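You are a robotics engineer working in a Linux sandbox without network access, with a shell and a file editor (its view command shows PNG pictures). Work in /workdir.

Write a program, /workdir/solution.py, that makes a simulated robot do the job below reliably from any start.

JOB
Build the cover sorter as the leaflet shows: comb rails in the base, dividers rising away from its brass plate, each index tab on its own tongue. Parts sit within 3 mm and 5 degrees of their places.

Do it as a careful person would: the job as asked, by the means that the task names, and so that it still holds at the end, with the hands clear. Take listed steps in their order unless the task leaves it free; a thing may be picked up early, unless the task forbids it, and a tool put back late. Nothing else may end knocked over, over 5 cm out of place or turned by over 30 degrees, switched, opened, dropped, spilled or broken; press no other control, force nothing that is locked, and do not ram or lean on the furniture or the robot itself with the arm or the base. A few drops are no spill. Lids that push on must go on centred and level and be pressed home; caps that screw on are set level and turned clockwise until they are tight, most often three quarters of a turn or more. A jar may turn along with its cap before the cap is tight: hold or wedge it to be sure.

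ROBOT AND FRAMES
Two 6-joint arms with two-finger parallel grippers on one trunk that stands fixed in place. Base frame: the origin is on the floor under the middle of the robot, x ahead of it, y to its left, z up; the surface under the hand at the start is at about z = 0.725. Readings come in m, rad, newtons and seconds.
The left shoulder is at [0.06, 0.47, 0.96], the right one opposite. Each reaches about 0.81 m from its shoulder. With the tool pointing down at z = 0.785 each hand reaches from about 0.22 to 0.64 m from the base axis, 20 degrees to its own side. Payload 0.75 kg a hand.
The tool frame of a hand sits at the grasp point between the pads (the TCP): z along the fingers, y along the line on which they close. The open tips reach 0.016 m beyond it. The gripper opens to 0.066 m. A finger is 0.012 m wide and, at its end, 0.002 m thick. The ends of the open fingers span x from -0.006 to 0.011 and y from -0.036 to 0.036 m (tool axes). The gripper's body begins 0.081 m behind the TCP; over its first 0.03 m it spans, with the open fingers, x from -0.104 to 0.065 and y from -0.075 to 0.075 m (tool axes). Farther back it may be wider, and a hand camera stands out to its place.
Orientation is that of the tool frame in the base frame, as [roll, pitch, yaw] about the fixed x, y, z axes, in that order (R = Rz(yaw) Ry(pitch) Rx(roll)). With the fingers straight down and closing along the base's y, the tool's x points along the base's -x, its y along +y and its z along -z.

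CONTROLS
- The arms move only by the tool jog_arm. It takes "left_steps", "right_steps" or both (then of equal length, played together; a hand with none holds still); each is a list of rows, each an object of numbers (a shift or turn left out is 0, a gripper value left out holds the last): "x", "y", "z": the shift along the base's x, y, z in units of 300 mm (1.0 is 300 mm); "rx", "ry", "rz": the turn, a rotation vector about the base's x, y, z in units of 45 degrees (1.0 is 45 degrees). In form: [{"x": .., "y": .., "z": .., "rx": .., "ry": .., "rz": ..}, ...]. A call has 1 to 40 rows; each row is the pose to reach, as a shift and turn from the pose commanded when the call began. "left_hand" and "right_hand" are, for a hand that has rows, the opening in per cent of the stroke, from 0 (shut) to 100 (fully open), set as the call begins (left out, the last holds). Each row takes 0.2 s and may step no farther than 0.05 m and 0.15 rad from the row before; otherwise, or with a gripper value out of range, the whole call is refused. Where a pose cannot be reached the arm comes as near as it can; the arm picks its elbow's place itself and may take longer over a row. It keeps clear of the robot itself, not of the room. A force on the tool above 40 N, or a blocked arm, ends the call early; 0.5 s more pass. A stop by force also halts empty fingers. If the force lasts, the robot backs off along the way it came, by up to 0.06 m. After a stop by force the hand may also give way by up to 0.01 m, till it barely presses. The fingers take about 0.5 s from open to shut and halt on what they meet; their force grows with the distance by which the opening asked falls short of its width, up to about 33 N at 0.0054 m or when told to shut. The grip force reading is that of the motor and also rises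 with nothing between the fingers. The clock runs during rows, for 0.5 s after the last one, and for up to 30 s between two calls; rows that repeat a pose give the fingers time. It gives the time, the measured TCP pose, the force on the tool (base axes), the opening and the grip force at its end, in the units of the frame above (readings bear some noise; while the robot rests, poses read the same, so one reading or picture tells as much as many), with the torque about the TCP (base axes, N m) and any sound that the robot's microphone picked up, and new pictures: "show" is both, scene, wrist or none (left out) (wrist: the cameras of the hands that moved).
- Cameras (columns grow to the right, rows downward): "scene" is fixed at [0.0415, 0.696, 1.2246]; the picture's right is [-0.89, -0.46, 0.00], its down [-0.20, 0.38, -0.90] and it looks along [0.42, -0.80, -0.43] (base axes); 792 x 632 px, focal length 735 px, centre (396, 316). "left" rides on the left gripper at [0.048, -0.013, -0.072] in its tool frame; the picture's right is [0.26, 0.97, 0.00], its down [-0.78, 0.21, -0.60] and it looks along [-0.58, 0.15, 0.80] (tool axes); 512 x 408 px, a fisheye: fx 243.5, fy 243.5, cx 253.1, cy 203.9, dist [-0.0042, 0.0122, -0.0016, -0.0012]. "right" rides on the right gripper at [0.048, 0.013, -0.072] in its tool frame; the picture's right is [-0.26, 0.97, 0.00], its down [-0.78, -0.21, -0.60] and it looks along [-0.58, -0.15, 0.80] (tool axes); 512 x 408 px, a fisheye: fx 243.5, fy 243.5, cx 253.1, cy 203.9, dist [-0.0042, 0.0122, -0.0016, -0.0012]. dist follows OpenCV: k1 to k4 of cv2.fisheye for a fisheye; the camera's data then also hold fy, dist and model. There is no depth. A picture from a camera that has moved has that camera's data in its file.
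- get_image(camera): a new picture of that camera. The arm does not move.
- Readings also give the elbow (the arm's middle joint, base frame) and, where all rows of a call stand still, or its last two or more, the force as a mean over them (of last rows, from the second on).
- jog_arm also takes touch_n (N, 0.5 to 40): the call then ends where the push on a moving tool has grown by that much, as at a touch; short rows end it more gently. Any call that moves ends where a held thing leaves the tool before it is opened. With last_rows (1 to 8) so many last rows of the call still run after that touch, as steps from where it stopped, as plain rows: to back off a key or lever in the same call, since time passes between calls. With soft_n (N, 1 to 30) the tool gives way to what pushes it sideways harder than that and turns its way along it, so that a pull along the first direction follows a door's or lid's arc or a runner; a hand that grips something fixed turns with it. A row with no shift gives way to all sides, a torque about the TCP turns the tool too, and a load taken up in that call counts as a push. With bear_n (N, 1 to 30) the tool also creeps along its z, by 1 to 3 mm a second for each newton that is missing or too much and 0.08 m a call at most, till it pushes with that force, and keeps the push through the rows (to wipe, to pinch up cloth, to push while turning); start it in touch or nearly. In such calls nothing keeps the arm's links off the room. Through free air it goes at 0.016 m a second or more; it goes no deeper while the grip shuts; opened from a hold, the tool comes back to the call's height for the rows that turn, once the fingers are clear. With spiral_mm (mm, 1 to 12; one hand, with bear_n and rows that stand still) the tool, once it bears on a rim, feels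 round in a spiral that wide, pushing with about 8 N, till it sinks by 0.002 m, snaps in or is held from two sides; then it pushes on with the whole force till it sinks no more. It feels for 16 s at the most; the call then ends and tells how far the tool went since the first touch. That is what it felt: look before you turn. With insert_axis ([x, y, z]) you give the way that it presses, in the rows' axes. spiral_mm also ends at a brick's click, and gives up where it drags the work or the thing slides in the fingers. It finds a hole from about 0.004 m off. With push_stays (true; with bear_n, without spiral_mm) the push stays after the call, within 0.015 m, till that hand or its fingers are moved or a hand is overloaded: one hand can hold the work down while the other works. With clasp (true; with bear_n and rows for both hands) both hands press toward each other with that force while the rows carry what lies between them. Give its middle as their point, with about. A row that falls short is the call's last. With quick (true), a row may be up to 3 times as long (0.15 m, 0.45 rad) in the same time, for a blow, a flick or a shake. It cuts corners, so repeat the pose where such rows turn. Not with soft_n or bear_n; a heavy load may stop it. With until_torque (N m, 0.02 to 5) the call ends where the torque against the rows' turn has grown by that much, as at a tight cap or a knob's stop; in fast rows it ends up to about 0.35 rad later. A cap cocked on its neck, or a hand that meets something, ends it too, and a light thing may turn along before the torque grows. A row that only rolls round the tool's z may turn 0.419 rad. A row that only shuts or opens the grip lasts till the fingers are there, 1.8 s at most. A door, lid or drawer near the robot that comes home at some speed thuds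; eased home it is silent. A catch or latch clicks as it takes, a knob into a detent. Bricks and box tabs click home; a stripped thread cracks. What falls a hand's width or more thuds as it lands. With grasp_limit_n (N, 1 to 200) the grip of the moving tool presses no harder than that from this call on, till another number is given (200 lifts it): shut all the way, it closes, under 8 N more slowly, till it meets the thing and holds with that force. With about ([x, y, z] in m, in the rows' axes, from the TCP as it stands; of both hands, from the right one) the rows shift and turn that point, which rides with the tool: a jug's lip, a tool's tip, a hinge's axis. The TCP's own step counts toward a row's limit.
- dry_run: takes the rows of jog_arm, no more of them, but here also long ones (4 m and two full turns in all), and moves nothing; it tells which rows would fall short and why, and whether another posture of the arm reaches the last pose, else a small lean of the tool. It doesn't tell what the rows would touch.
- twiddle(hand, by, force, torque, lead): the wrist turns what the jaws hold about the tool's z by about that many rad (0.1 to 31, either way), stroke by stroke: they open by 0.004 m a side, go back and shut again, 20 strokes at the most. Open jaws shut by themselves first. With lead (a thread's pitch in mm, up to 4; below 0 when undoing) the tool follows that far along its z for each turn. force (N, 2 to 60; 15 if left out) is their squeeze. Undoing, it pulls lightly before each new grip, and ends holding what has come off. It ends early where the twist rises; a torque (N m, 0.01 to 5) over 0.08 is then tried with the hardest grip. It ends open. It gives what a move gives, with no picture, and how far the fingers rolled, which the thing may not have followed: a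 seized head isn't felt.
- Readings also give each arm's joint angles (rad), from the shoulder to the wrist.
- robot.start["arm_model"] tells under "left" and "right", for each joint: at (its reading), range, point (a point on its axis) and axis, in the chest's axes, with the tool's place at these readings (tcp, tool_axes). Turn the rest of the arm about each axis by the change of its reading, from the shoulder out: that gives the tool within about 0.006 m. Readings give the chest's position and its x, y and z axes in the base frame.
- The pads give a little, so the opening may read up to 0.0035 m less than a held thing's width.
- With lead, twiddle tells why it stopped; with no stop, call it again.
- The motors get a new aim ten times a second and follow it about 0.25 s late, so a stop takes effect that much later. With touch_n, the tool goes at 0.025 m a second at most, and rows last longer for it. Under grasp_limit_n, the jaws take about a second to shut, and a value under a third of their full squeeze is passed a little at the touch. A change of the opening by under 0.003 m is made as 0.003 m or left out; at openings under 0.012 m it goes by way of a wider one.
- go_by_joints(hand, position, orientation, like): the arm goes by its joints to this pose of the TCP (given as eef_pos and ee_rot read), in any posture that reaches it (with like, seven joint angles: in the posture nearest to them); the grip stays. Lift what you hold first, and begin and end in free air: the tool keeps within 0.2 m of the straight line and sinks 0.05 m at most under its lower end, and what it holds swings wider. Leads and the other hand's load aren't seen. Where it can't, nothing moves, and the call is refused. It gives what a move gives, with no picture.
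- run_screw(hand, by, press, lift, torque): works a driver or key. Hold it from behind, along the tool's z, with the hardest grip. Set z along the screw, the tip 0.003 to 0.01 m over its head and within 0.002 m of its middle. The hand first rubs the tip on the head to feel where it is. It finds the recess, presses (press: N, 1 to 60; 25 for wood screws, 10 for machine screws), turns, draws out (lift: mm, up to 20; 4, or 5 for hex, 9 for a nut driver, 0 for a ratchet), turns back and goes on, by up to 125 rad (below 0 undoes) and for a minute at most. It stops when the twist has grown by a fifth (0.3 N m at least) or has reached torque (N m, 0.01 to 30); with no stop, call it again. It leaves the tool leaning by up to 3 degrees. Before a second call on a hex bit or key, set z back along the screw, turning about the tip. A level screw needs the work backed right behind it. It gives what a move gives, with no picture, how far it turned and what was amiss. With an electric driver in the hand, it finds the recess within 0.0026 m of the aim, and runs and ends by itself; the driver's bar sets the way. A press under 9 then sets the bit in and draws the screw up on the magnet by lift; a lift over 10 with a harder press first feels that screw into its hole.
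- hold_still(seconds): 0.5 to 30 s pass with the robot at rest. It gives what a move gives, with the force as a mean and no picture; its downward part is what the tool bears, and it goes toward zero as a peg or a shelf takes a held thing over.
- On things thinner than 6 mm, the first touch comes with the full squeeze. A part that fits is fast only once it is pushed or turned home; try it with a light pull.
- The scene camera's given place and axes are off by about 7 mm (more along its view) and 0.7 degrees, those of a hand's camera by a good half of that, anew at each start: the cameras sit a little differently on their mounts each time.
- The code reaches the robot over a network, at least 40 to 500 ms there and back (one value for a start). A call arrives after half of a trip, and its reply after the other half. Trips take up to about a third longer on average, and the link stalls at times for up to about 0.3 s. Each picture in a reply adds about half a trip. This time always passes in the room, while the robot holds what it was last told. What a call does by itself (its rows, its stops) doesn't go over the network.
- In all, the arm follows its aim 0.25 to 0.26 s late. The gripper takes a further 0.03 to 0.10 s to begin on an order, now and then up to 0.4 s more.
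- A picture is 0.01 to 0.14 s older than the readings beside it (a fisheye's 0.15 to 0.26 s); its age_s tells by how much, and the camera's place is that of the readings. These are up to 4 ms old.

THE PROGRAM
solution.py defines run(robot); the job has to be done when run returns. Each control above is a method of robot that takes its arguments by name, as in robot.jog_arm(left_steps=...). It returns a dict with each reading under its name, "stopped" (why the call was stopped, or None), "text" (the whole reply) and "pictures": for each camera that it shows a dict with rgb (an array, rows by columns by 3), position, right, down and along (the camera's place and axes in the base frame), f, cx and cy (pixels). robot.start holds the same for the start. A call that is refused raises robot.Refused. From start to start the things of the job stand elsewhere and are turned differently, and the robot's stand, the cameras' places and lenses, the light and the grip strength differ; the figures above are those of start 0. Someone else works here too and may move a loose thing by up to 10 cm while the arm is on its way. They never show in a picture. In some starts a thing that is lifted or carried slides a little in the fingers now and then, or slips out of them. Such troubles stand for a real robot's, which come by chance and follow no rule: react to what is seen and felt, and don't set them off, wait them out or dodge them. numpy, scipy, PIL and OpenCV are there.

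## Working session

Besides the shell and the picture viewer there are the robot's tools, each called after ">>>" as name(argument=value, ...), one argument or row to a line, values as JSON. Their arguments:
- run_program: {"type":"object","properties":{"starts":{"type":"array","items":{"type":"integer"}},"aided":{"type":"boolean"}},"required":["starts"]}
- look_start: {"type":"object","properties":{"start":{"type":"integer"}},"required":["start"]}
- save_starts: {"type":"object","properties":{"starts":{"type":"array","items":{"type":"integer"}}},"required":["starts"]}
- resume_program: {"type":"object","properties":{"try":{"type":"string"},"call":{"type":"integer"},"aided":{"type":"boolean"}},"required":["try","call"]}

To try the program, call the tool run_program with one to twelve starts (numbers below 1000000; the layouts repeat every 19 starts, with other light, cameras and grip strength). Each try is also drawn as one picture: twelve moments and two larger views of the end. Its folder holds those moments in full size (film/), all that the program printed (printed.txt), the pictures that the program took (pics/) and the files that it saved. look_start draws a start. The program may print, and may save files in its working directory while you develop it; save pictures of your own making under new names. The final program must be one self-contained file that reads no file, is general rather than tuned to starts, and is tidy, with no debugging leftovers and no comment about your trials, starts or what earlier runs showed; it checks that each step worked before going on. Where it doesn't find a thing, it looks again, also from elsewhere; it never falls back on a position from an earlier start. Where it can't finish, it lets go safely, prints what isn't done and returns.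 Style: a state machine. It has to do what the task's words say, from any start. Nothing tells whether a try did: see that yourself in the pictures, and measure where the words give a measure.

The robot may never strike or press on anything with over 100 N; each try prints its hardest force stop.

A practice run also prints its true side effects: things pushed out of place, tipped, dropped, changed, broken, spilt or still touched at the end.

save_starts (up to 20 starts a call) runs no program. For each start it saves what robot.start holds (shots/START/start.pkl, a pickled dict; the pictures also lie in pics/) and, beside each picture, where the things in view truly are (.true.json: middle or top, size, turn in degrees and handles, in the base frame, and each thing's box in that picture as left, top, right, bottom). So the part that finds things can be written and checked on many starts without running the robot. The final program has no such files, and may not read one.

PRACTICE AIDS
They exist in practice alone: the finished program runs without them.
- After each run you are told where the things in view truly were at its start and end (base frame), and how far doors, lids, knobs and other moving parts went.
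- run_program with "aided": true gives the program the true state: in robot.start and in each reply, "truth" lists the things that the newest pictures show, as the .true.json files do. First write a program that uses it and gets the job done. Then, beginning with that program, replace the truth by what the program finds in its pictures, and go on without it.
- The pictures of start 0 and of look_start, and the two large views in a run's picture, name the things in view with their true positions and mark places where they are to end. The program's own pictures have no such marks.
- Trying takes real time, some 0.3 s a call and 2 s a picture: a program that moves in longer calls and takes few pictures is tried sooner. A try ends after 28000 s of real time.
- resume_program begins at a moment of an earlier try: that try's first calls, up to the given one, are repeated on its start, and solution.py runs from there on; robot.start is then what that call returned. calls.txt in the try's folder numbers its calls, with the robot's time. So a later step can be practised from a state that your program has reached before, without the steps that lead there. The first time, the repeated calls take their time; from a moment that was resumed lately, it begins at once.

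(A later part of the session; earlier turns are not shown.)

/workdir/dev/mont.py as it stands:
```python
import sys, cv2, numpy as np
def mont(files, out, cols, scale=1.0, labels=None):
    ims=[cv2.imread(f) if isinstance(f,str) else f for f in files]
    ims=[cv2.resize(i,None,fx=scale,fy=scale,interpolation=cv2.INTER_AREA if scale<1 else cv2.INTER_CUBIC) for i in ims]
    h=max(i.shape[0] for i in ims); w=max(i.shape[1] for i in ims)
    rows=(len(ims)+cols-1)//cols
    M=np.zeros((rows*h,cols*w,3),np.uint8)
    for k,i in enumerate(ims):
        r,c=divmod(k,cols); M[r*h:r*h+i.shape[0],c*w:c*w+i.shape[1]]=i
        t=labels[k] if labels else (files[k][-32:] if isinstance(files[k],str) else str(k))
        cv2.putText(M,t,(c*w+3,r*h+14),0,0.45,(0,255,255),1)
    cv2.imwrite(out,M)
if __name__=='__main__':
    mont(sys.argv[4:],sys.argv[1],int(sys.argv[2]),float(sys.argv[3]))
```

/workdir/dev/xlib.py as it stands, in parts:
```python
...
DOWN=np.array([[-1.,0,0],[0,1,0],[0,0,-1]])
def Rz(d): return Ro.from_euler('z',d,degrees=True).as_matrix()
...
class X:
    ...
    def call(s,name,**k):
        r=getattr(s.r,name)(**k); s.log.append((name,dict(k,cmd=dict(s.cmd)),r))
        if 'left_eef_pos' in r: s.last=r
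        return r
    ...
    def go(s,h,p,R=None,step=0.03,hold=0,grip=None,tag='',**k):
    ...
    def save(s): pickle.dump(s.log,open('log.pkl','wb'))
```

View /workdir/dev/m1.png

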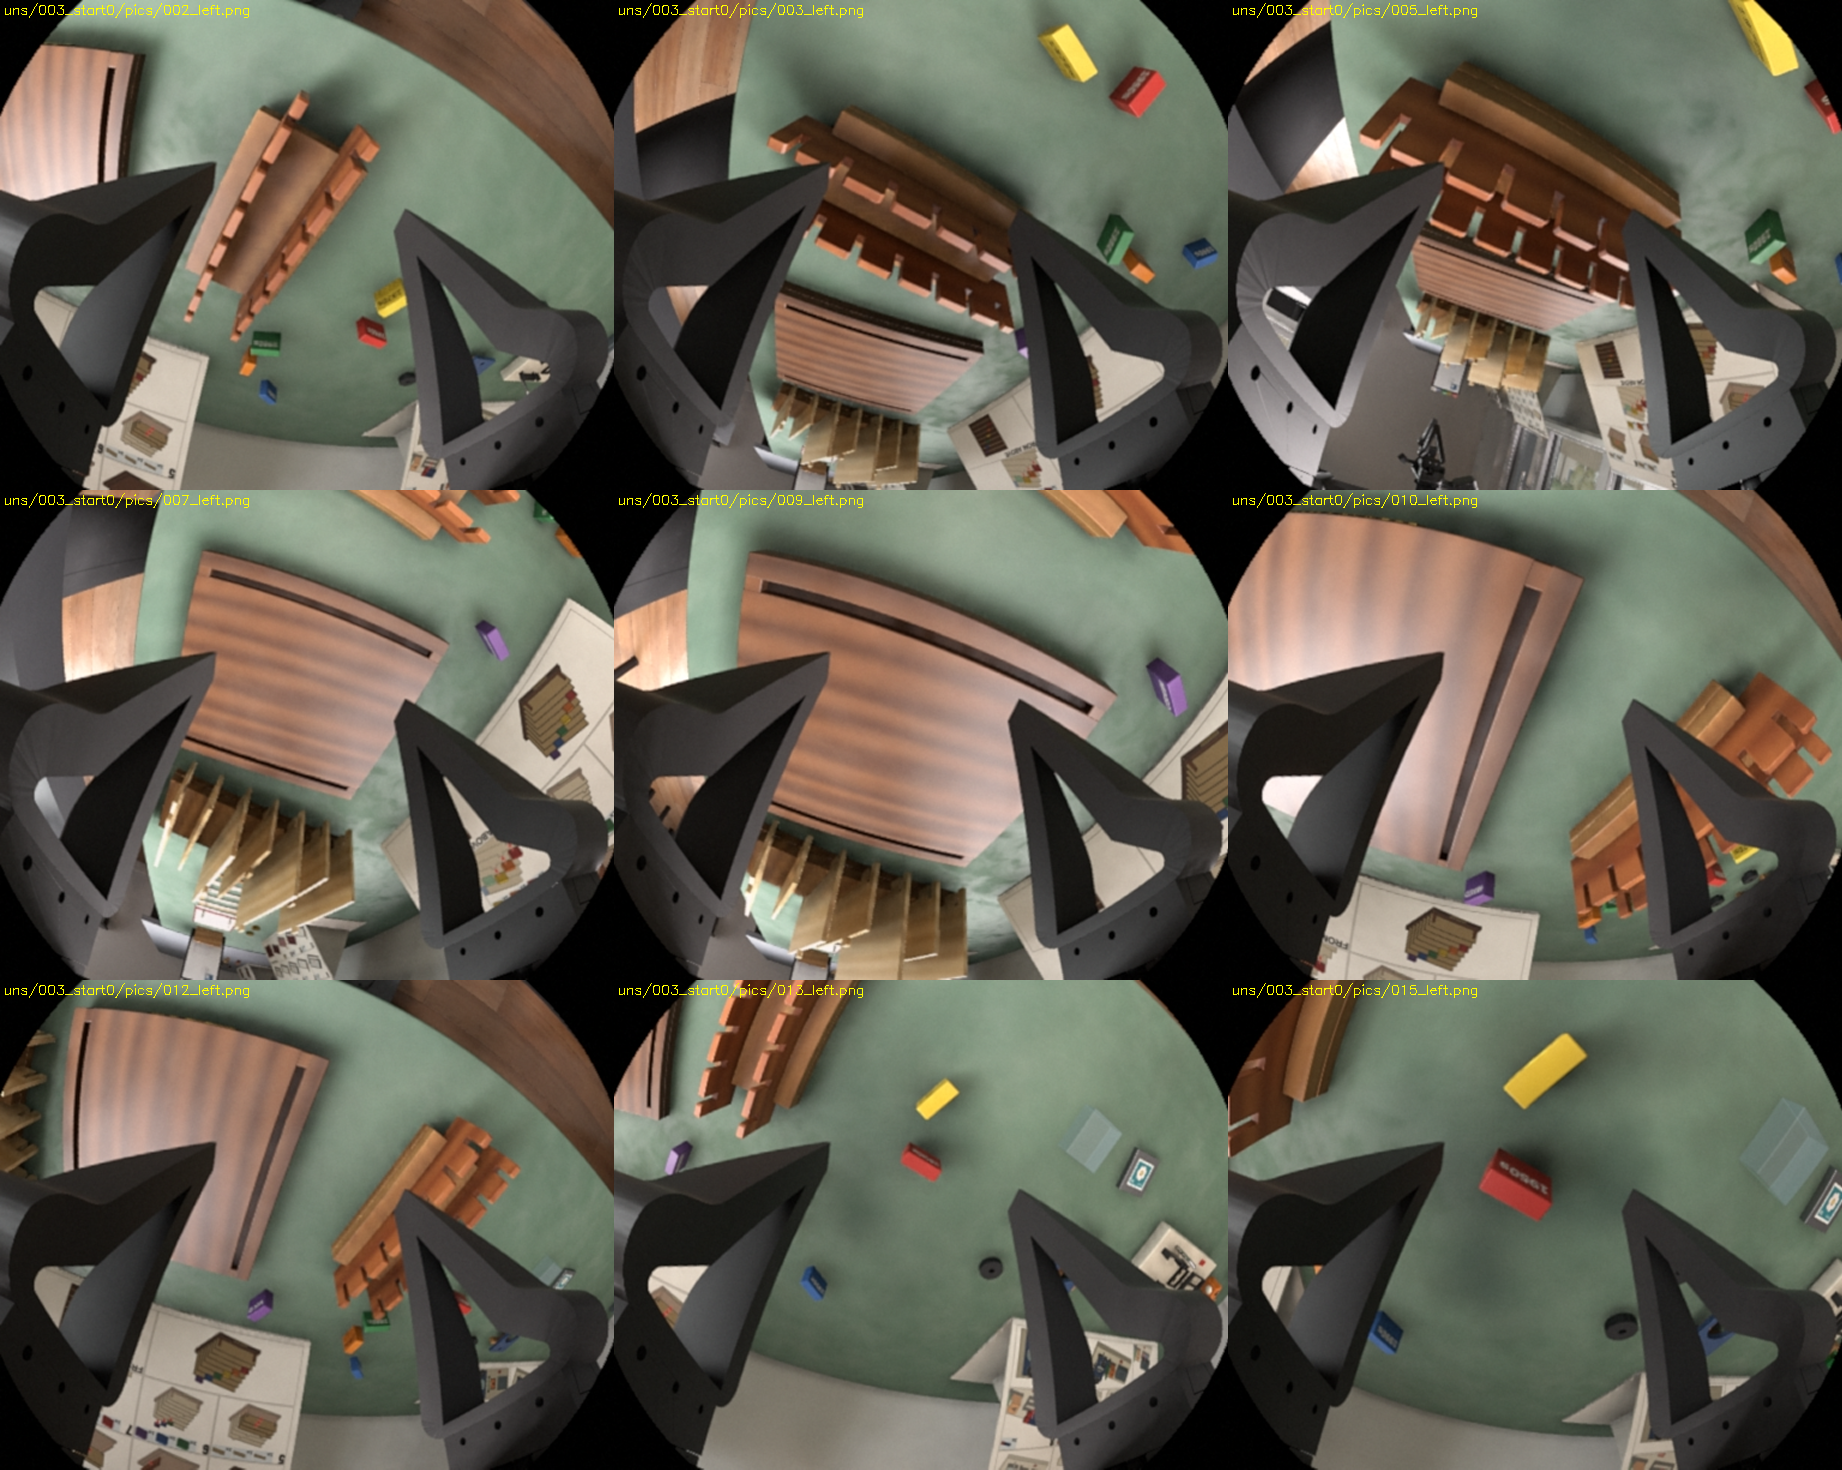

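View /workdir/dev/m2.png

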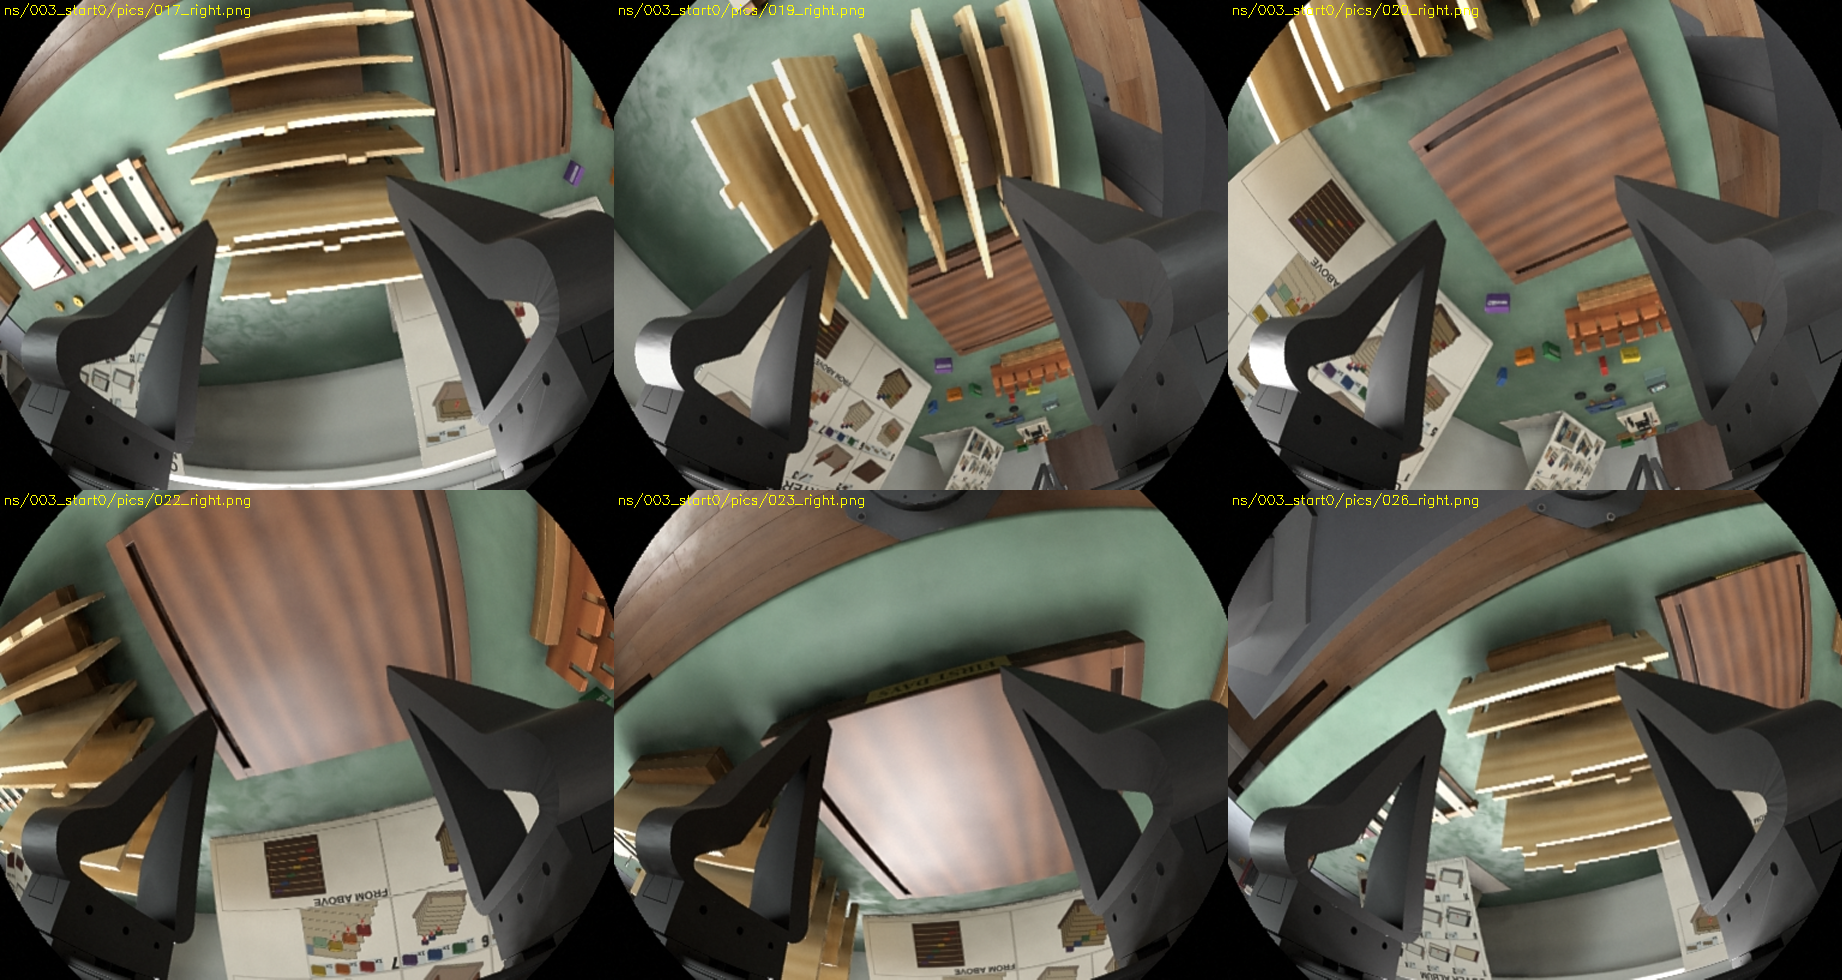

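```bash
cd /workdir; cat > dev/kin.py <<'E'
import numpy as np, pickle
from scipy.spatial.transform import Rotation as Ro
np.set_printoptions(precision=4,suppress=True,linewidth=170)
def rot(w): return Ro.from_rotvec(w).as_matrix()
def logr(R): return Ro.from_matrix(R).as_rotvec()
def T(R=np.eye(3),p=(0,0,0)):
    M=np.eye(4); M[:3,:3]=R; M[:3,3]=p; return M
J6=[0,1,3,4,5,6]
class Kin:
    def __init__(s,start,h):
        m=start['arm_model'][h]
        s.at=np.array(m['at'])[J6]; s.pt=np.array(m['point'])[J6]+[0,0,0.96]; s.ax=np.array(m['axis'])[J6]
        s.ax/=np.linalg.norm(s.ax,axis=1)[:,None]
        s.T0=T(Ro.from_matrix(np.array(m['tool_axes']).T).as_matrix(),np.array(m['tcp'])+[0,0,0.96])
    def fk(s,q,jac=False):
        M=np.eye(4); A=[];P=[]
        for i in range(6):
            A.append(M[:3,:3]@s.ax[i]); P.append(M[:3,:3]@s.pt[i]+M[:3,3])
            R=rot(s.ax[i]*(q[i]-s.at[i])); M=M@T(R,s.pt[i]-R@s.pt[i])
        M=M@s.T0
        if not jac: return M
        A=np.array(A);P=np.array(P)
        return M,np.r_[np.cross(A,M[:3,3]-P).T,A.T],A,P
    def ik(s,G,q):
        q=np.array(q,float)
        for _ in range(30):
            M,J,_,_=s.fk(q,True); e=np.r_[G[:3,3]-M[:3,3],logr(G[:3,:3]@M[:3,:3].T)]
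            q+=np.linalg.solve(J,e)
            if abs(e).max()<1e-8: break
        return q
def readT(r,h): return T(Ro.from_euler('xyz',r[h+'_ee_rot']).as_matrix(),r[h+'_eef_pos'])
E
cat > dev/a1.py <<'E'
import sys; sys.path.insert(0,'dev')
from kin import *
L=pickle.load(open(sys.argv[1]+'/log.pkl','rb'))
for h in ['left','right']:
    K=Kin(L[0][2],h); qp=K.at
    print(h); print(K.fk(np.zeros(6),True)[0]); print(K.fk(np.zeros(6),True)[2:])
    for i,(n,k,r) in enumerate(L):
        if h+'_steps' not in k: continue
        q=np.array(r[h+'_joint angles'])[J6]; M=readT(r,h); F,J,_,_=K.fk(q,True)
        qc=K.ik(T(k['cmd'][h][1],k['cmd'][h][0]),q)
        tau=J.T@np.r_[r[h+'_wrist_force'],r[h+'_torque']]
        print(i,'fk-read',np.round((F[:3,3]-M[:3,3])*1e3,1),'dq',np.round(q-qp,2),'qc-q',np.round((qc-q)*1e3).astype(int),'tau',np.round(tau,2)); qp=q
E
python3 dev/a1.py runs/003_start0
```

```text
left
[[ 1.      0.001  -0.0007  0.1196]
 [-0.001   1.     -0.      0.47  ]
 [ 0.0007  0.      1.      1.7597]
 [ 0.      0.      0.      1.    ]]
(array([[ 0.    ,  0.    , -1.    ],
       [ 0.0001,  1.    ,  0.    ],
       [ 0.0001,  1.    ,  0.    ],
       [-0.0001, -0.    , -1.    ],
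       [ 0.0001,  1.    ,  0.    ],
       [-0.0001,  0.    , -1.    ]]), array([[0.06  , 0.47  , 0.912 ],
       [0.06  , 0.47  , 0.96  ],
       [0.1196, 0.47  , 1.26  ],
       [0.1196, 0.47  , 1.46  ],
       [0.1196, 0.47  , 1.56  ],
       [0.1196, 0.47  , 1.6647]]))
1 fk-read [-0.   0.2  0.1] dq [-0.25 -0.46  0.98  0.01 -0.53 -0.25] qc-q [ 3 -5  1 -6 -8  3] tau [-0.07 -0.16 -1.23 -0.08 -0.66 -0.01]
2 fk-read [-0.3  0.4 -0.4] dq [-0.01  0.23  0.01  0.   -0.26 -0.01] qc-q [  2  38 -33  -8   0   8] tau [ 0.15  0.64  1.84  0.01  1.01 -0.02]
3 fk-read [-0.2  0.2  0.3] dq [-0.19  0.09 -0.06  0.02  0.01 -1.77] qc-q [  8  19   1 -25 -44  18] tau [ 0.26  0.57  1.43  0.06  0.65 -0.03]
4 fk-read [ 0.2  0.2 -0.4] dq [-0.21 -0.    0.21  0.64 -0.26 -0.71] qc-q [  8 -12  21  28 -61 -23] tau [-0.1  -0.3  -1.42  0.2  -0.58 -0.04]
5 fk-read [ 0.3 -0.1  0.3] dq [ 0.18 -0.09 -0.28 -0.64  0.45  0.68] qc-q [ 13 -26   9 -24 -44  27] tau [-0.26  0.88  0.62 -0.08 -0.03  0.04]
6 fk-read [-0.3 -0.1  0.1] dq [ 0.28  0.59 -1.08  0.    0.45  0.29] qc-q [ 11  -8  28 -24 -43  15] tau [-0.29  0.71  1.73 -0.11  1.57 -0.02]
7 fk-read [-0.8 -0.1  0.4] dq [ 0.    0.06  0.2   0.   -0.27  0.  ] qc-q [  9  12   6 -24 -33  13] tau [ 0.05 -0.95 -0.89 -0.   -0.37  0.  ]
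8 fk-read [-0.1  0.1  0.6] dq [ 0.08 -0.15  0.38 -0.02 -0.22  1.66] qc-q [  5 -12 -32  -6  18   6] tau [-0.09 -0.33 -1.65 -0.02 -1.16 -0.02]
9 fk-read [0.9 0.1 0.4] dq [ 0.   -0.12 -0.12 -0.    0.24  0.  ] qc-q [  4 -17 -36  -4  21   6] tau [-0.54  1.08  0.75 -0.21  0.07 -0.01]
10 fk-read [ 0.1 -0.1  0. ] dq [-0.58 -0.34  0.54  0.01 -0.2  -0.58] qc-q [  4 -14   0 -16  -9  10] tau [ 0.23 -0.16 -1.33  0.12 -0.79  0.01]
11 fk-read [-0.7  0.2 -0.7] dq [-0.06  0.2   0.07  0.01 -0.3  -0.07] qc-q [  5  31 -18 -21  -3  20] tau [-0.01 -0.62 -0.53 -0.04 -0.08 -0.03]
12 fk-read [ 0.2  0.2 -0.2] dq [ 0.05 -0.26 -0.15 -0.    0.45  0.06] qc-q [ 11 -16 -12 -19  -4  16] tau [-0.27  1.03  0.75 -0.1  -0.05 -0.02]
right
[[ 1.     -0.0007 -0.0008  0.1195]
 [ 0.0007  1.      0.0001 -0.47  ]
 [ 0.0008 -0.0001  1.      1.7598]
 [ 0.      0.      0.      1.    ]]
(array([[ 0.    ,  0.    ,  1.    ],
       [ 0.0001,  1.    ,  0.    ],
       [ 0.0001,  1.    , -0.    ],
       [ 0.0001,  0.    ,  1.    ],
       [ 0.0001,  1.    , -0.    ],
       [ 0.0001,  0.0001,  1.    ]]), array([[ 0.06  , -0.47  ,  0.9119],
       [ 0.06  , -0.47  ,  0.96  ],
       [ 0.1195, -0.47  ,  1.26  ],
       [ 0.1196, -0.47  ,  1.4601],
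       [ 0.1196, -0.47  ,  1.5601],
       [ 0.1197, -0.47  ,  1.6648]]))
13 fk-read [0.1 0.2 0.3] dq [ 0.11  0.04  0.01  0.   -0.07  0.11] qc-q [ 3 12  6  0 -2  4] tau [-0.35 -0.52 -0.44 -0.16  0.04  0.01]
14 fk-read [-0.2  0.5 -0. ] dq [-0.1   0.06  0.03  0.02 -0.07 -1.52] qc-q [  8   2  13 -22 -22  15] tau [ 0.57 -0.19  0.54  0.28  0.48  0.03]
15 fk-read [-0.   0.3  0.2] dq [ 0.4   0.38 -0.57 -0.    0.2   0.4 ] qc-q [ 10   3  -4 -18  -7  15] tau [ 0.07  0.61  1.35  0.03  0.79 -0.  ]
16 fk-read [-0.2  0.2 -0.1] dq [ 0.09  0.24 -0.15 -0.02 -0.09  1.5 ] qc-q [  0  10 -21   8   7   4] tau [ 0.15  0.25  1.26  0.01  1.07 -0.02]
17 fk-read [0.1 0.1 0.1] dq [ 0.19 -0.12  0.48 -0.   -0.33  0.2 ] qc-q [ -1 -27 -10  10   5  -2] tau [ 0.09  0.58 -0.85  0.05 -0.75  0.02]
18 fk-read [0.3 0.  0.5] dq [ 0.   -0.19 -0.2   0.    0.4  -0.  ] qc-q [ -3 -34  -6  10   3   0] tau [-0.31  0.41  0.16 -0.13 -0.12  0.  ]
19 fk-read [ 0.1  0.1 -0. ] dq [-0.28 -0.66  0.82 -0.   -0.19 -0.11] qc-q [ -8 -11   9  13  -9 -13] tau [-0.07  0.27 -0.43 -0.04 -0.38  0.01]
```

```bash
cd /workdir; cat > dev/e2.py <<'E'
def run(robot):
    x=X(robot)
    try:
        h='right'; K=Kin(robot.start,h)
        r=x.call('dry_run',right_steps=[{'x':0.01}]); print(r['text'])
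        x.go('left',[0.30,0.3,1.0],DOWN)
        p=np.array([0.40,-0.08,0.86]); R=Rz(20)@DOWN
        x.go(h,[0.40,-0.08,0.98],R)
        r=x.call('go_by_joints',hand=h,position=list(p),orientation=list(Ro.from_matrix(R).as_euler('xyz'))); print(r['text'])
        x.cmd[h]=(p,R)
        q0=K.ik(T(R,p),np.array(r[h+'_joint angles'])[J6])
        def jq(d,**k):
            M=K.fk(q0+d); r=x.go(h,M[:3,3],M[:3,:3],**k)
            q=K.ik(readT(r,h),q0); print('   cmd',np.round(d*1e3,1),'got',np.round((q-q0)*1e3,1))
        jq(np.zeros(6),show='wrist')
        r=x.call('hold_still',seconds=5); print(r['text'])
        u=np.array([1,-1,-1,1,1,1.])
        for i,a in enumerate([5,10,15,20,25,30,35,40,45,50,51,52,53,54,55,50,45,40,35,30,25,20,15,10,5,0,-5,-10,-15,-20,-22,-24,-26,-20,-10,0,10,20,30,40]):
            jq(u*a*1e-3,hold=1,**({'show':'wrist'} if i%3==0 else {}))
        for a in [-60,60,-60,60]:
            jq(u*a*1e-3,hold=0,show='wrist'); jq(u*a*1e-3,hold=3); jq(u*a*1e-3,hold=10)
        for a in [-60,60,-60,60]:
            jq(u*a*1e-3,hold=3,step=0.004)
    finally: x.save()
E
cat dev/xlib.py dev/kin.py dev/e2.py > solution.py
```

```text
(no output)
```

>>> run_program(
  starts=[0],
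)

```text
start 0: the program ran to its end; ended at 117 s after 62 calls; force stops 0; side effects: none; picture: runs/004_start0/film.png
truly, at the start (base frame, m): sorter base middle [0.415, -0.059, 0.735], turned -89.0 degrees; comb rail middle [0.401, 0.192, 0.759], turned -9.0 degrees; comb rail middle [0.394, 0.148, 0.759], turned -9.0 degrees; plywood divider middle [0.357, -0.297, 0.763], turned -99.0 degrees; plywood divider middle [0.32, -0.29, 0.773], turned -99.0 degrees; red index tab middle [0.488, 0.318, 0.738], turned -101.0 degrees; plywood divider middle [0.432, -0.309, 0.779], turned -99.0 degrees; orange index tab middle [0.596, 0.209, 0.738], turned -3.0 degrees; plywood divider middle [0.507, -0.321, 0.784], turned -99.0 degrees; yellow index tab middle [0.434, 0.309, 0.738], turned -25.0 degrees; plywood divider middle [0.395, -0.303, 0.79], turned -99.0 degrees; green index tab middle [0.55, 0.218, 0.738], turned 109.0 degrees; plywood divider middle [0.545, -0.327, 0.795], turned -99.0 degrees; blue index tab middle [0.67, 0.256, 0.738], turned -137.0 degrees; plywood divider middle [0.47, -0.315, 0.801], turned -99.0 degrees; purple index tab middle [0.564, 0.072, 0.738], turned 156.0 degrees
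truly, at the end (base frame, m): sorter base middle [0.415, -0.059, 0.735], turned -89.0 degrees; comb rail middle [0.401, 0.192, 0.759], turned -9.0 degrees; comb rail middle [0.394, 0.148, 0.759], turned -9.0 degrees; plywood divider middle [0.357, -0.297, 0.763], turned -99.0 degrees; plywood divider middle [0.32, -0.29, 0.773], turned -99.0 degrees; red index tab middle [0.488, 0.318, 0.738], turned -101.0 degrees; plywood divider middle [0.432, -0.309, 0.779], turned -99.0 degrees; orange index tab middle [0.596, 0.209, 0.738], turned -3.0 degrees; plywood divider middle [0.507, -0.321, 0.784], turned -99.0 degrees; yellow index tab middle [0.434, 0.309, 0.738], turned -25.0 degrees; plywood divider middle [0.395, -0.303, 0.79], turned -99.0 degrees; green index tab middle [0.55, 0.218, 0.738], turned 109.0 degrees; plywood divider middle [0.545, -0.327, 0.795], turned -99.0 degrees; blue index tab middle [0.67, 0.256, 0.738], turned -137.0 degrees; plywood divider middle [0.47, -0.315, 0.801], turned -99.0 degrees; purple index tab middle [0.564, 0.072, 0.738], turned 156.0 degrees
-0.17] F [0.3, 0.2, 0.4] w 0.0659 
   cmd [-60.  60.  60. -60. -60. -60.] got [-61.1  62.4  69.2 -54.  -67.1 -60.5]
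49  right t=66.5 err [-1.7 -1.5 -4.5] [-0.11  0.48 -0.16] F [-0.5, 0.3, 1.5] w 0.0659 
   cmd [-60.  60.  60. -60. -60. -60.] got [-61.4  64.8  67.8 -55.  -65.4 -60.5]
50  right t=68.2 err [ -2.2  -6.9 -30.4] [-2.62  1.81 -0.02] F [-0.2, -0.1, -3.1] w 0.0659 
   cmd [ 60. -60. -60.  60.  60.  60.] got [ 56.4 -15.2 -36.4  57.2  47.3  56.6]
51  right t=69.8 err [ -2.2  -6.1 -28.9] [-2.51  1.85 -0.02] F [1.2, 0.1, -2.0] w 0.0659 
   cmd [ 60. -60. -60.  60.  60.  60.] got [ 56.7 -15.2 -41.5  58.9  51.3  56.7]
52  right t=72.8 err [ -2.1  -5.2 -27.5] [-2.33  1.67  0.04] F [1.3, 0.7, -1.7] w 0.0659 
   cmd [ 60. -60. -60.  60.  60.  60.] got [ 57.8 -17.1 -42.9  58.4  50.2  56.9]
53  right t=74.6 err [-2.2  0.  -2.4] [-0.21  0.57  0.07] F [-0.5, 0.4, 0.7] w 0.0659 
   cmd [-60.  60.  60. -60. -60. -60.] got [-58.6  65.1  59.5 -55.  -55.2 -62.2]
54  right t=76.2 err [-2.4 -0.5 -3.3] [-0.36  0.63  0.19] F [-1.2, -0.1, 0.0] w 0.0659 
   cmd [-60.  60.  60. -60. -60. -60.] got [-58.5  66.7  60.  -56.2 -54.7 -63.7]
55  right t=79.1 err [-2.5 -1.4 -5.1] [-0.48  0.64  0.13] F [-0.7, -0.5, 2.1] w 0.0659 
   cmd [-60.  60.  60. -60. -60. -60.] got [-59.1  68.5  63.3 -57.8 -58.1 -62.5]
56  right t=80.8 err [ -0.9  -6.2 -29.2] [-2.64  2.05  0.1 ] F [0.5, -0.5, -1.5] w 0.0659 
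   cmd [ 60. -60. -60.  60.  60.  60.] got [ 54.1  -9.2 -51.3  60.2  59.3  52.2]
57  right t=82.5 err [ -1.8  -4.8 -27.5] [-2.55  1.96  0.04] F [0.4, 1.6, -1.7] w 0.0659 
   cmd [ 60. -60. -60.  60.  60.  60.] got [ 57.2 -10.6 -54.6  59.9  61.5  56.6]
58  right t=85.4 err [ -1.9  -4.2 -26.5] [-2.4   1.89  0.04] F [1.2, 0.6, -0.2] w 0.0659 
   cmd [ 60. -60. -60.  60.  60.  60.] got [ 57.8 -12.1 -55.3  60.5  60.9  57. ]
59  right t=93.3 err [-2.3 -0.5 -3.3] [-0.14  0.41 -0.16] F [1.1, 1.2, 1.4] w 0.0659 
   cmd [-60.  60.  60. -60. -60. -60.] got [-58.7  63.5  65.9 -56.2 -62.5 -57.4]
60  right t=101.2 err [ -1.9  -4.8 -26.8] [-2.4   1.71 -0.02] F [1.7, 0.6, -0.5] w 0.0659 
   cmd [ 60. -60. -60.  60.  60.  60.] got [ 58.1 -15.2 -48.8  58.   55.5  58.6]
61  right t=109.2 err [-3.3 -0.5 -5. ] [-0.44  0.54 -0.1 ] F [-1.5, -1.6, 1.1] w 0.0659 
   cmd [-60.  60.  60. -60. -60. -60.] got [-56.5  67.5  64.8 -58.2 -60.  -55.6]
62  right t=117.1 err [ -1.8  -5.4 -27.4] [-2.66  1.92  0.16] F [0.4, 0.2, -2.1] w 0.0659 
   cmd [ 60. -60. -60.  60.  60.  60.] got [ 57.1 -11.6 -53.2  58.1  62.3  54.9]
```

```bash
cd /workdir; grep -v "^[0-9]* *right t=" runs/004_start0/printed.txt | cut -c1-200 | grep -v "^left_\|^chest" | head -85
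```

```text
every row is in reach
2  left t=2.9 err [ 0.1 -1.4  3.3] [ 0.04  0.8  -0.32] F [2.9, -1.5, 1.3] w 0.0659 
clock: 6.7
right_eef_pos: [0.4003, -0.0818, 0.8575]
right_ee_rot: [-3.135, -0.009, -2.794]
right_wrist_force: [0.4, 1.0, 1.2]
right_torque: [-0.09, 0.05, 0.01]
right_grip_width: 0.0659
right_grip_force: 0.1
right_joint angles: [0.852, 0.681, 0.0, 1.223, -0.002, 1.248, 0.504]
right_elbow: [0.215, -0.293, 1.1562]
   cmd [0. 0. 0. 0. 0. 0.] got [-2.2  7.4 -1.9 -1.5  5.5 -0.2]
clock: 13.5
right_eef_pos: [0.3994, -0.082, 0.8548]
right_ee_rot: [-3.135, -0.012, -2.794]
right_wrist_force: [-0.2, 0.1, -0.7]
right_mean force: [0.25, 0.0, 0.92]
right_torque: [-0.03, 0.0, 0.03]
right_grip_width: 0.0659
right_grip_force: 0.0
right_joint angles: [0.852, 0.684, 0.0, 1.229, 0.0, 1.244, 0.504]
right_elbow: [0.2151, -0.293, 1.155]
   cmd [ 5. -5. -5.  5.  5.  5.] got [ 3.2  8.8  2.4 -1.8  3.5  4.2]
   cmd [ 10. -10. -10.  10.  10.  10.] got [ 7.5 10.  -0.2  7.5 10.2  4.5]
   cmd [ 15. -15. -15.  15.  15.  15.] got [11.7 10.3 -6.3 11.9 14.9 14.4]
   cmd [ 20. -20. -20.  20.  20.  20.] got [18.8  8.9 -6.2 13.2 15.5 21.1]
   cmd [ 25. -25. -25.  25.  25.  25.] got [ 21.9  10.4 -18.8  23.5  25.4  22.3]
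   cmd [ 30. -30. -30.  30.  30.  30.] got [ 28.   10.2 -22.5  27.3  29.5  26.3]
   cmd [ 35. -35. -35.  35.  35.  35.] got [ 35.6   9.2 -26.4  27.4  34.1  33. ]
   cmd [ 40. -40. -40.  40.  40.  40.] got [ 38.    8.3 -30.6  39.3  40.4  39.3]
   cmd [ 45. -45. -45.  45.  45.  45.] got [ 42.    7.2 -36.4  41.1  46.   43. ]
   cmd [ 50. -50. -50.  50.  50.  50.] got [ 46.7   3.4 -46.3  49.7  52.1  45.9]
   cmd [ 51. -51. -51.  51.  51.  51.] got [ 47.7  -2.3 -43.2  50.1  49.8  44.7]
   cmd [ 52. -52. -52.  52.  52.  52.] got [ 48.6  -2.4 -44.8  50.1  51.4  45.7]
   cmd [ 53. -53. -53.  53.  53.  53.] got [ 50.6  -2.9 -47.8  50.1  54.7  47.9]
   cmd [ 54. -54. -54.  54.  54.  54.] got [ 51.8  -6.  -45.9  49.8  53.8  49.1]
   cmd [ 55. -55. -55.  55.  55.  55.] got [ 53.1  -6.3 -46.8  49.3  54.   50.6]
   cmd [ 50. -50. -50.  50.  50.  50.] got [ 51.9  -5.6 -48.7  50.1  48.9  49. ]
   cmd [ 45. -45. -45.  45.  45.  45.] got [ 45.6  -7.  -38.6  49.5  43.2  44.6]
   cmd [ 40. -40. -40.  40.  40.  40.] got [ 42.6  -7.2 -36.5  39.5  39.1  44.1]
   cmd [ 35. -35. -35.  35.  35.  35.] got [ 36.1  -7.7 -30.3  41.4  32.7  34.8]
   cmd [ 30. -30. -30.  30.  30.  30.] got [ 33.1  -7.4 -30.7  30.7  33.3  34.8]
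   cmd [ 25. -25. -25.  25.  25.  25.] got [ 25.8  -8.9 -19.7  25.2  24.8  26.8]
   cmd [ 20. -20. -20.  20.  20.  20.] got [ 21.1  -8.  -15.2  25.3  19.4  24. ]
   cmd [ 15. -15. -15.  15.  15.  15.] got [16.6 -7.5 -8.  20.6 12.3 13.7]
   cmd [ 10. -10. -10.  10.  10.  10.] got [11.9 -4.4 -4.6 10.5  9.1 12.1]
   cmd [ 5. -5. -5.  5.  5.  5.] got [ 6.5 -1.7  1.   8.7  1.8  9.2]
   cmd [ 0. -0. -0.  0.  0.  0.] got [ 3.   1.1  7.8 -0.7 -2.9  4.7]
   cmd [-5.  5.  5. -5. -5. -5.] got [-3.8  9.6  8.7 -0.  -4.6 -2.3]
   cmd [-10.  10.  10. -10. -10. -10.] got [ -6.8  12.9  14.7 -11.4 -10.5  -8.5]
   cmd [-15.  15.  15. -15. -15. -15.] got [-14.   21.6  17.4 -10.9 -14.3 -13.9]
   cmd [-20.  20.  20. -20. -20. -20.] got [-17.5  25.6  24.2 -21.9 -20.8 -15.4]
   cmd [-22.  22.  22. -22. -22. -22.] got [-17.5  25.3  27.9 -22.4 -23.  -15.2]
   cmd [-24.  24.  24. -24. -24. -24.] got [-21.9  27.8  32.7 -23.4 -27.6 -17.2]
   cmd [-26.  26.  26. -26. -26. -26.] got [-22.8  30.8  32.2 -26.5 -26.7 -24. ]
   cmd [-20.  20.  20. -20. -20. -20.] got [-22.5  31.5  31.  -23.7 -25.3 -26.7]
   cmd [-10.  10.  10. -10. -10. -10.] got [-12.9  30.8  20.3 -10.9 -11.6 -13. ]
   cmd [ 0. -0. -0.  0.  0.  0.] got [-3.1 32.2 15.6 -1.6 -7.2 -8.4]
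   cmd [ 10. -10. -10.  10.  10.  10.] got [ 8.2 30.7  7.3  5.   1.9  9.7]
   cmd [ 20. -20. -20.  20.  20.  20.] got [17.9 25.6 -2.6 16.8 11.7 15.7]
   cmd [ 30. -30. -30.  30.  30.  30.] got [ 27.5  19.9 -21.1  26.4  30.5  27.9]
   cmd [ 40. -40. -40.  40.  40.  40.] got [ 38.6   4.6 -23.   32.8  32.1  37.4]
   cmd [-60.  60.  60. -60. -60. -60.] got [-60.1  62.3  66.  -53.8 -63.7 -59.7]
   cmd [-60.  60.  60. -60. -60. -60.] got [-61.1  62.4  69.2 -54.  -67.1 -60.5]
   cmd [-60.  60.  60. -60. -60. -60.] got [-61.4  64.8  67.8 -55.  -65.4 -60.5]
   cmd [ 60. -60. -60.  60.  60.  60.] got [ 56.4 -15.2 -36.4  57.2  47.3  56.6]
   cmd [ 60. -60. -60.  60.  60.  60.] got [ 56.7 -15.2 -41.5  58.9  51.3  56.7]
   cmd [ 60. -60. -60.  60.  60.  60.] got [ 57.8 -17.1 -42.9  58.4  50.2  56.9]
   cmd [-60.  60.  60. -60. -60. -60.] got [-58.6  65.1  59.5 -55.  -55.2 -62.2]
   cmd [-60.  60.  60. -60. -60. -60.] got [-58.5  66.7  60.  -56.2 -54.7 -63.7]
   cmd [-60.  60.  60. -60. -60. -60.] got [-59.1  68.5  63.3 -57.8 -58.1 -62.5]
   cmd [ 60. -60. -60.  60.  60.  60.] got [ 54.1  -9.2 -51.3  60.2  59.3  52.2]
   cmd [ 60. -60. -60.  60.  60.  60.] got [ 57.2 -10.6 -54.6  59.9  61.5  56.6]
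   cmd [ 60. -60. -60.  60.  60.  60.] got [ 57.8 -12.1 -55.3  60.5  60.9  57. ]
   cmd [-60.  60.  60. -60. -60. -60.] got [-58.7  63.5  65.9 -56.2 -62.5 -57.4]
   cmd [ 60. -60. -60.  60.  60.  60.] got [ 58.1 -15.2 -48.8  58.   55.5  58.6]
   cmd [-60.  60.  60. -60. -60. -60.] got [-56.5  67.5  64.8 -58.2 -60.  -55.6]
   cmd [ 60. -60. -60.  60.  60.  60.] got [ 57.1 -11.6 -53.2  58.1  62.3  54.9]
```

```bash
cd /workdir
python3 dev/mont.py dev/m1.png 4 0.85 $(for i in 1 2 3 4 5 6 7 9 10 12 16 17; do echo shots/$i/pics/000_left.png; done)
python3 dev/mont.py dev/m2.png 4 0.85 $(for i in 1 2 3 4 5 6 7 9 10 12 16 17; do echo shots/$i/pics/000_right.png; done)
python3 - <<'E'
import pickle
for s in range(19):
    d=pickle.load(open(f'/workdir/shots/{s}/start.pkl','rb'))
    print(s,d['left_eef_pos'],d['right_eef_pos'],[(p['f'],p['fy'],p['cx'],p['cy'],p['dist'][0]) for p in (d['pictures']['left'],d['pictures']['right'])]) if s<5 else None
E
pip list 2>/dev/null | head -30; which gcc g++ cc
```

```text
0 [0.2888, 0.0285, 1.0365] [0.4068, -0.3436, 0.9817] [(243.5, 243.5, 253.1, 203.9, np.float64(-0.0042)), (243.5, 243.5, 253.1, 203.9, np.float64(-0.0042))]
1 [0.3491, 0.0591, 0.9802] [0.3752, -0.2872, 1.0611] [(243.5, 243.5, 253.1, 203.9, np.float64(-0.0042)), (243.5, 243.5, 253.1, 203.9, np.float64(-0.0042))]
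2 [0.3852, 0.1618, 0.9628] [0.3409, -0.096, 0.9895] [(243.5, 243.5, 253.1, 203.9, np.float64(-0.0042)), (243.5, 243.5, 253.1, 203.9, np.float64(-0.0042))]
3 [0.3761, 0.1831, 0.9647] [0.39, -0.1506, 0.9724] [(243.5, 243.5, 253.1, 203.9, np.float64(-0.0042)), (243.5, 243.5, 253.1, 203.9, np.float64(-0.0042))]
4 [0.3488, 0.0559, 0.975] [0.3634, -0.2062, 0.9767] [(243.5, 243.5, 253.1, 203.9, np.float64(-0.0042)), (243.5, 243.5, 253.1, 203.9, np.float64(-0.0042))]which: no gcc in (/usr/local/sbin:/usr/local/bin:/usr/sbin:/usr/bin:/sbin:/bin)
which: no g++ in (/usr/local/sbin:/usr/local/bin:/usr/sbin:/usr/bin:/sbin:/bin)
which: no cc in (/usr/local/sbin:/usr/local/bin:/usr/sbin:/usr/bin:/sbin:/bin)
```

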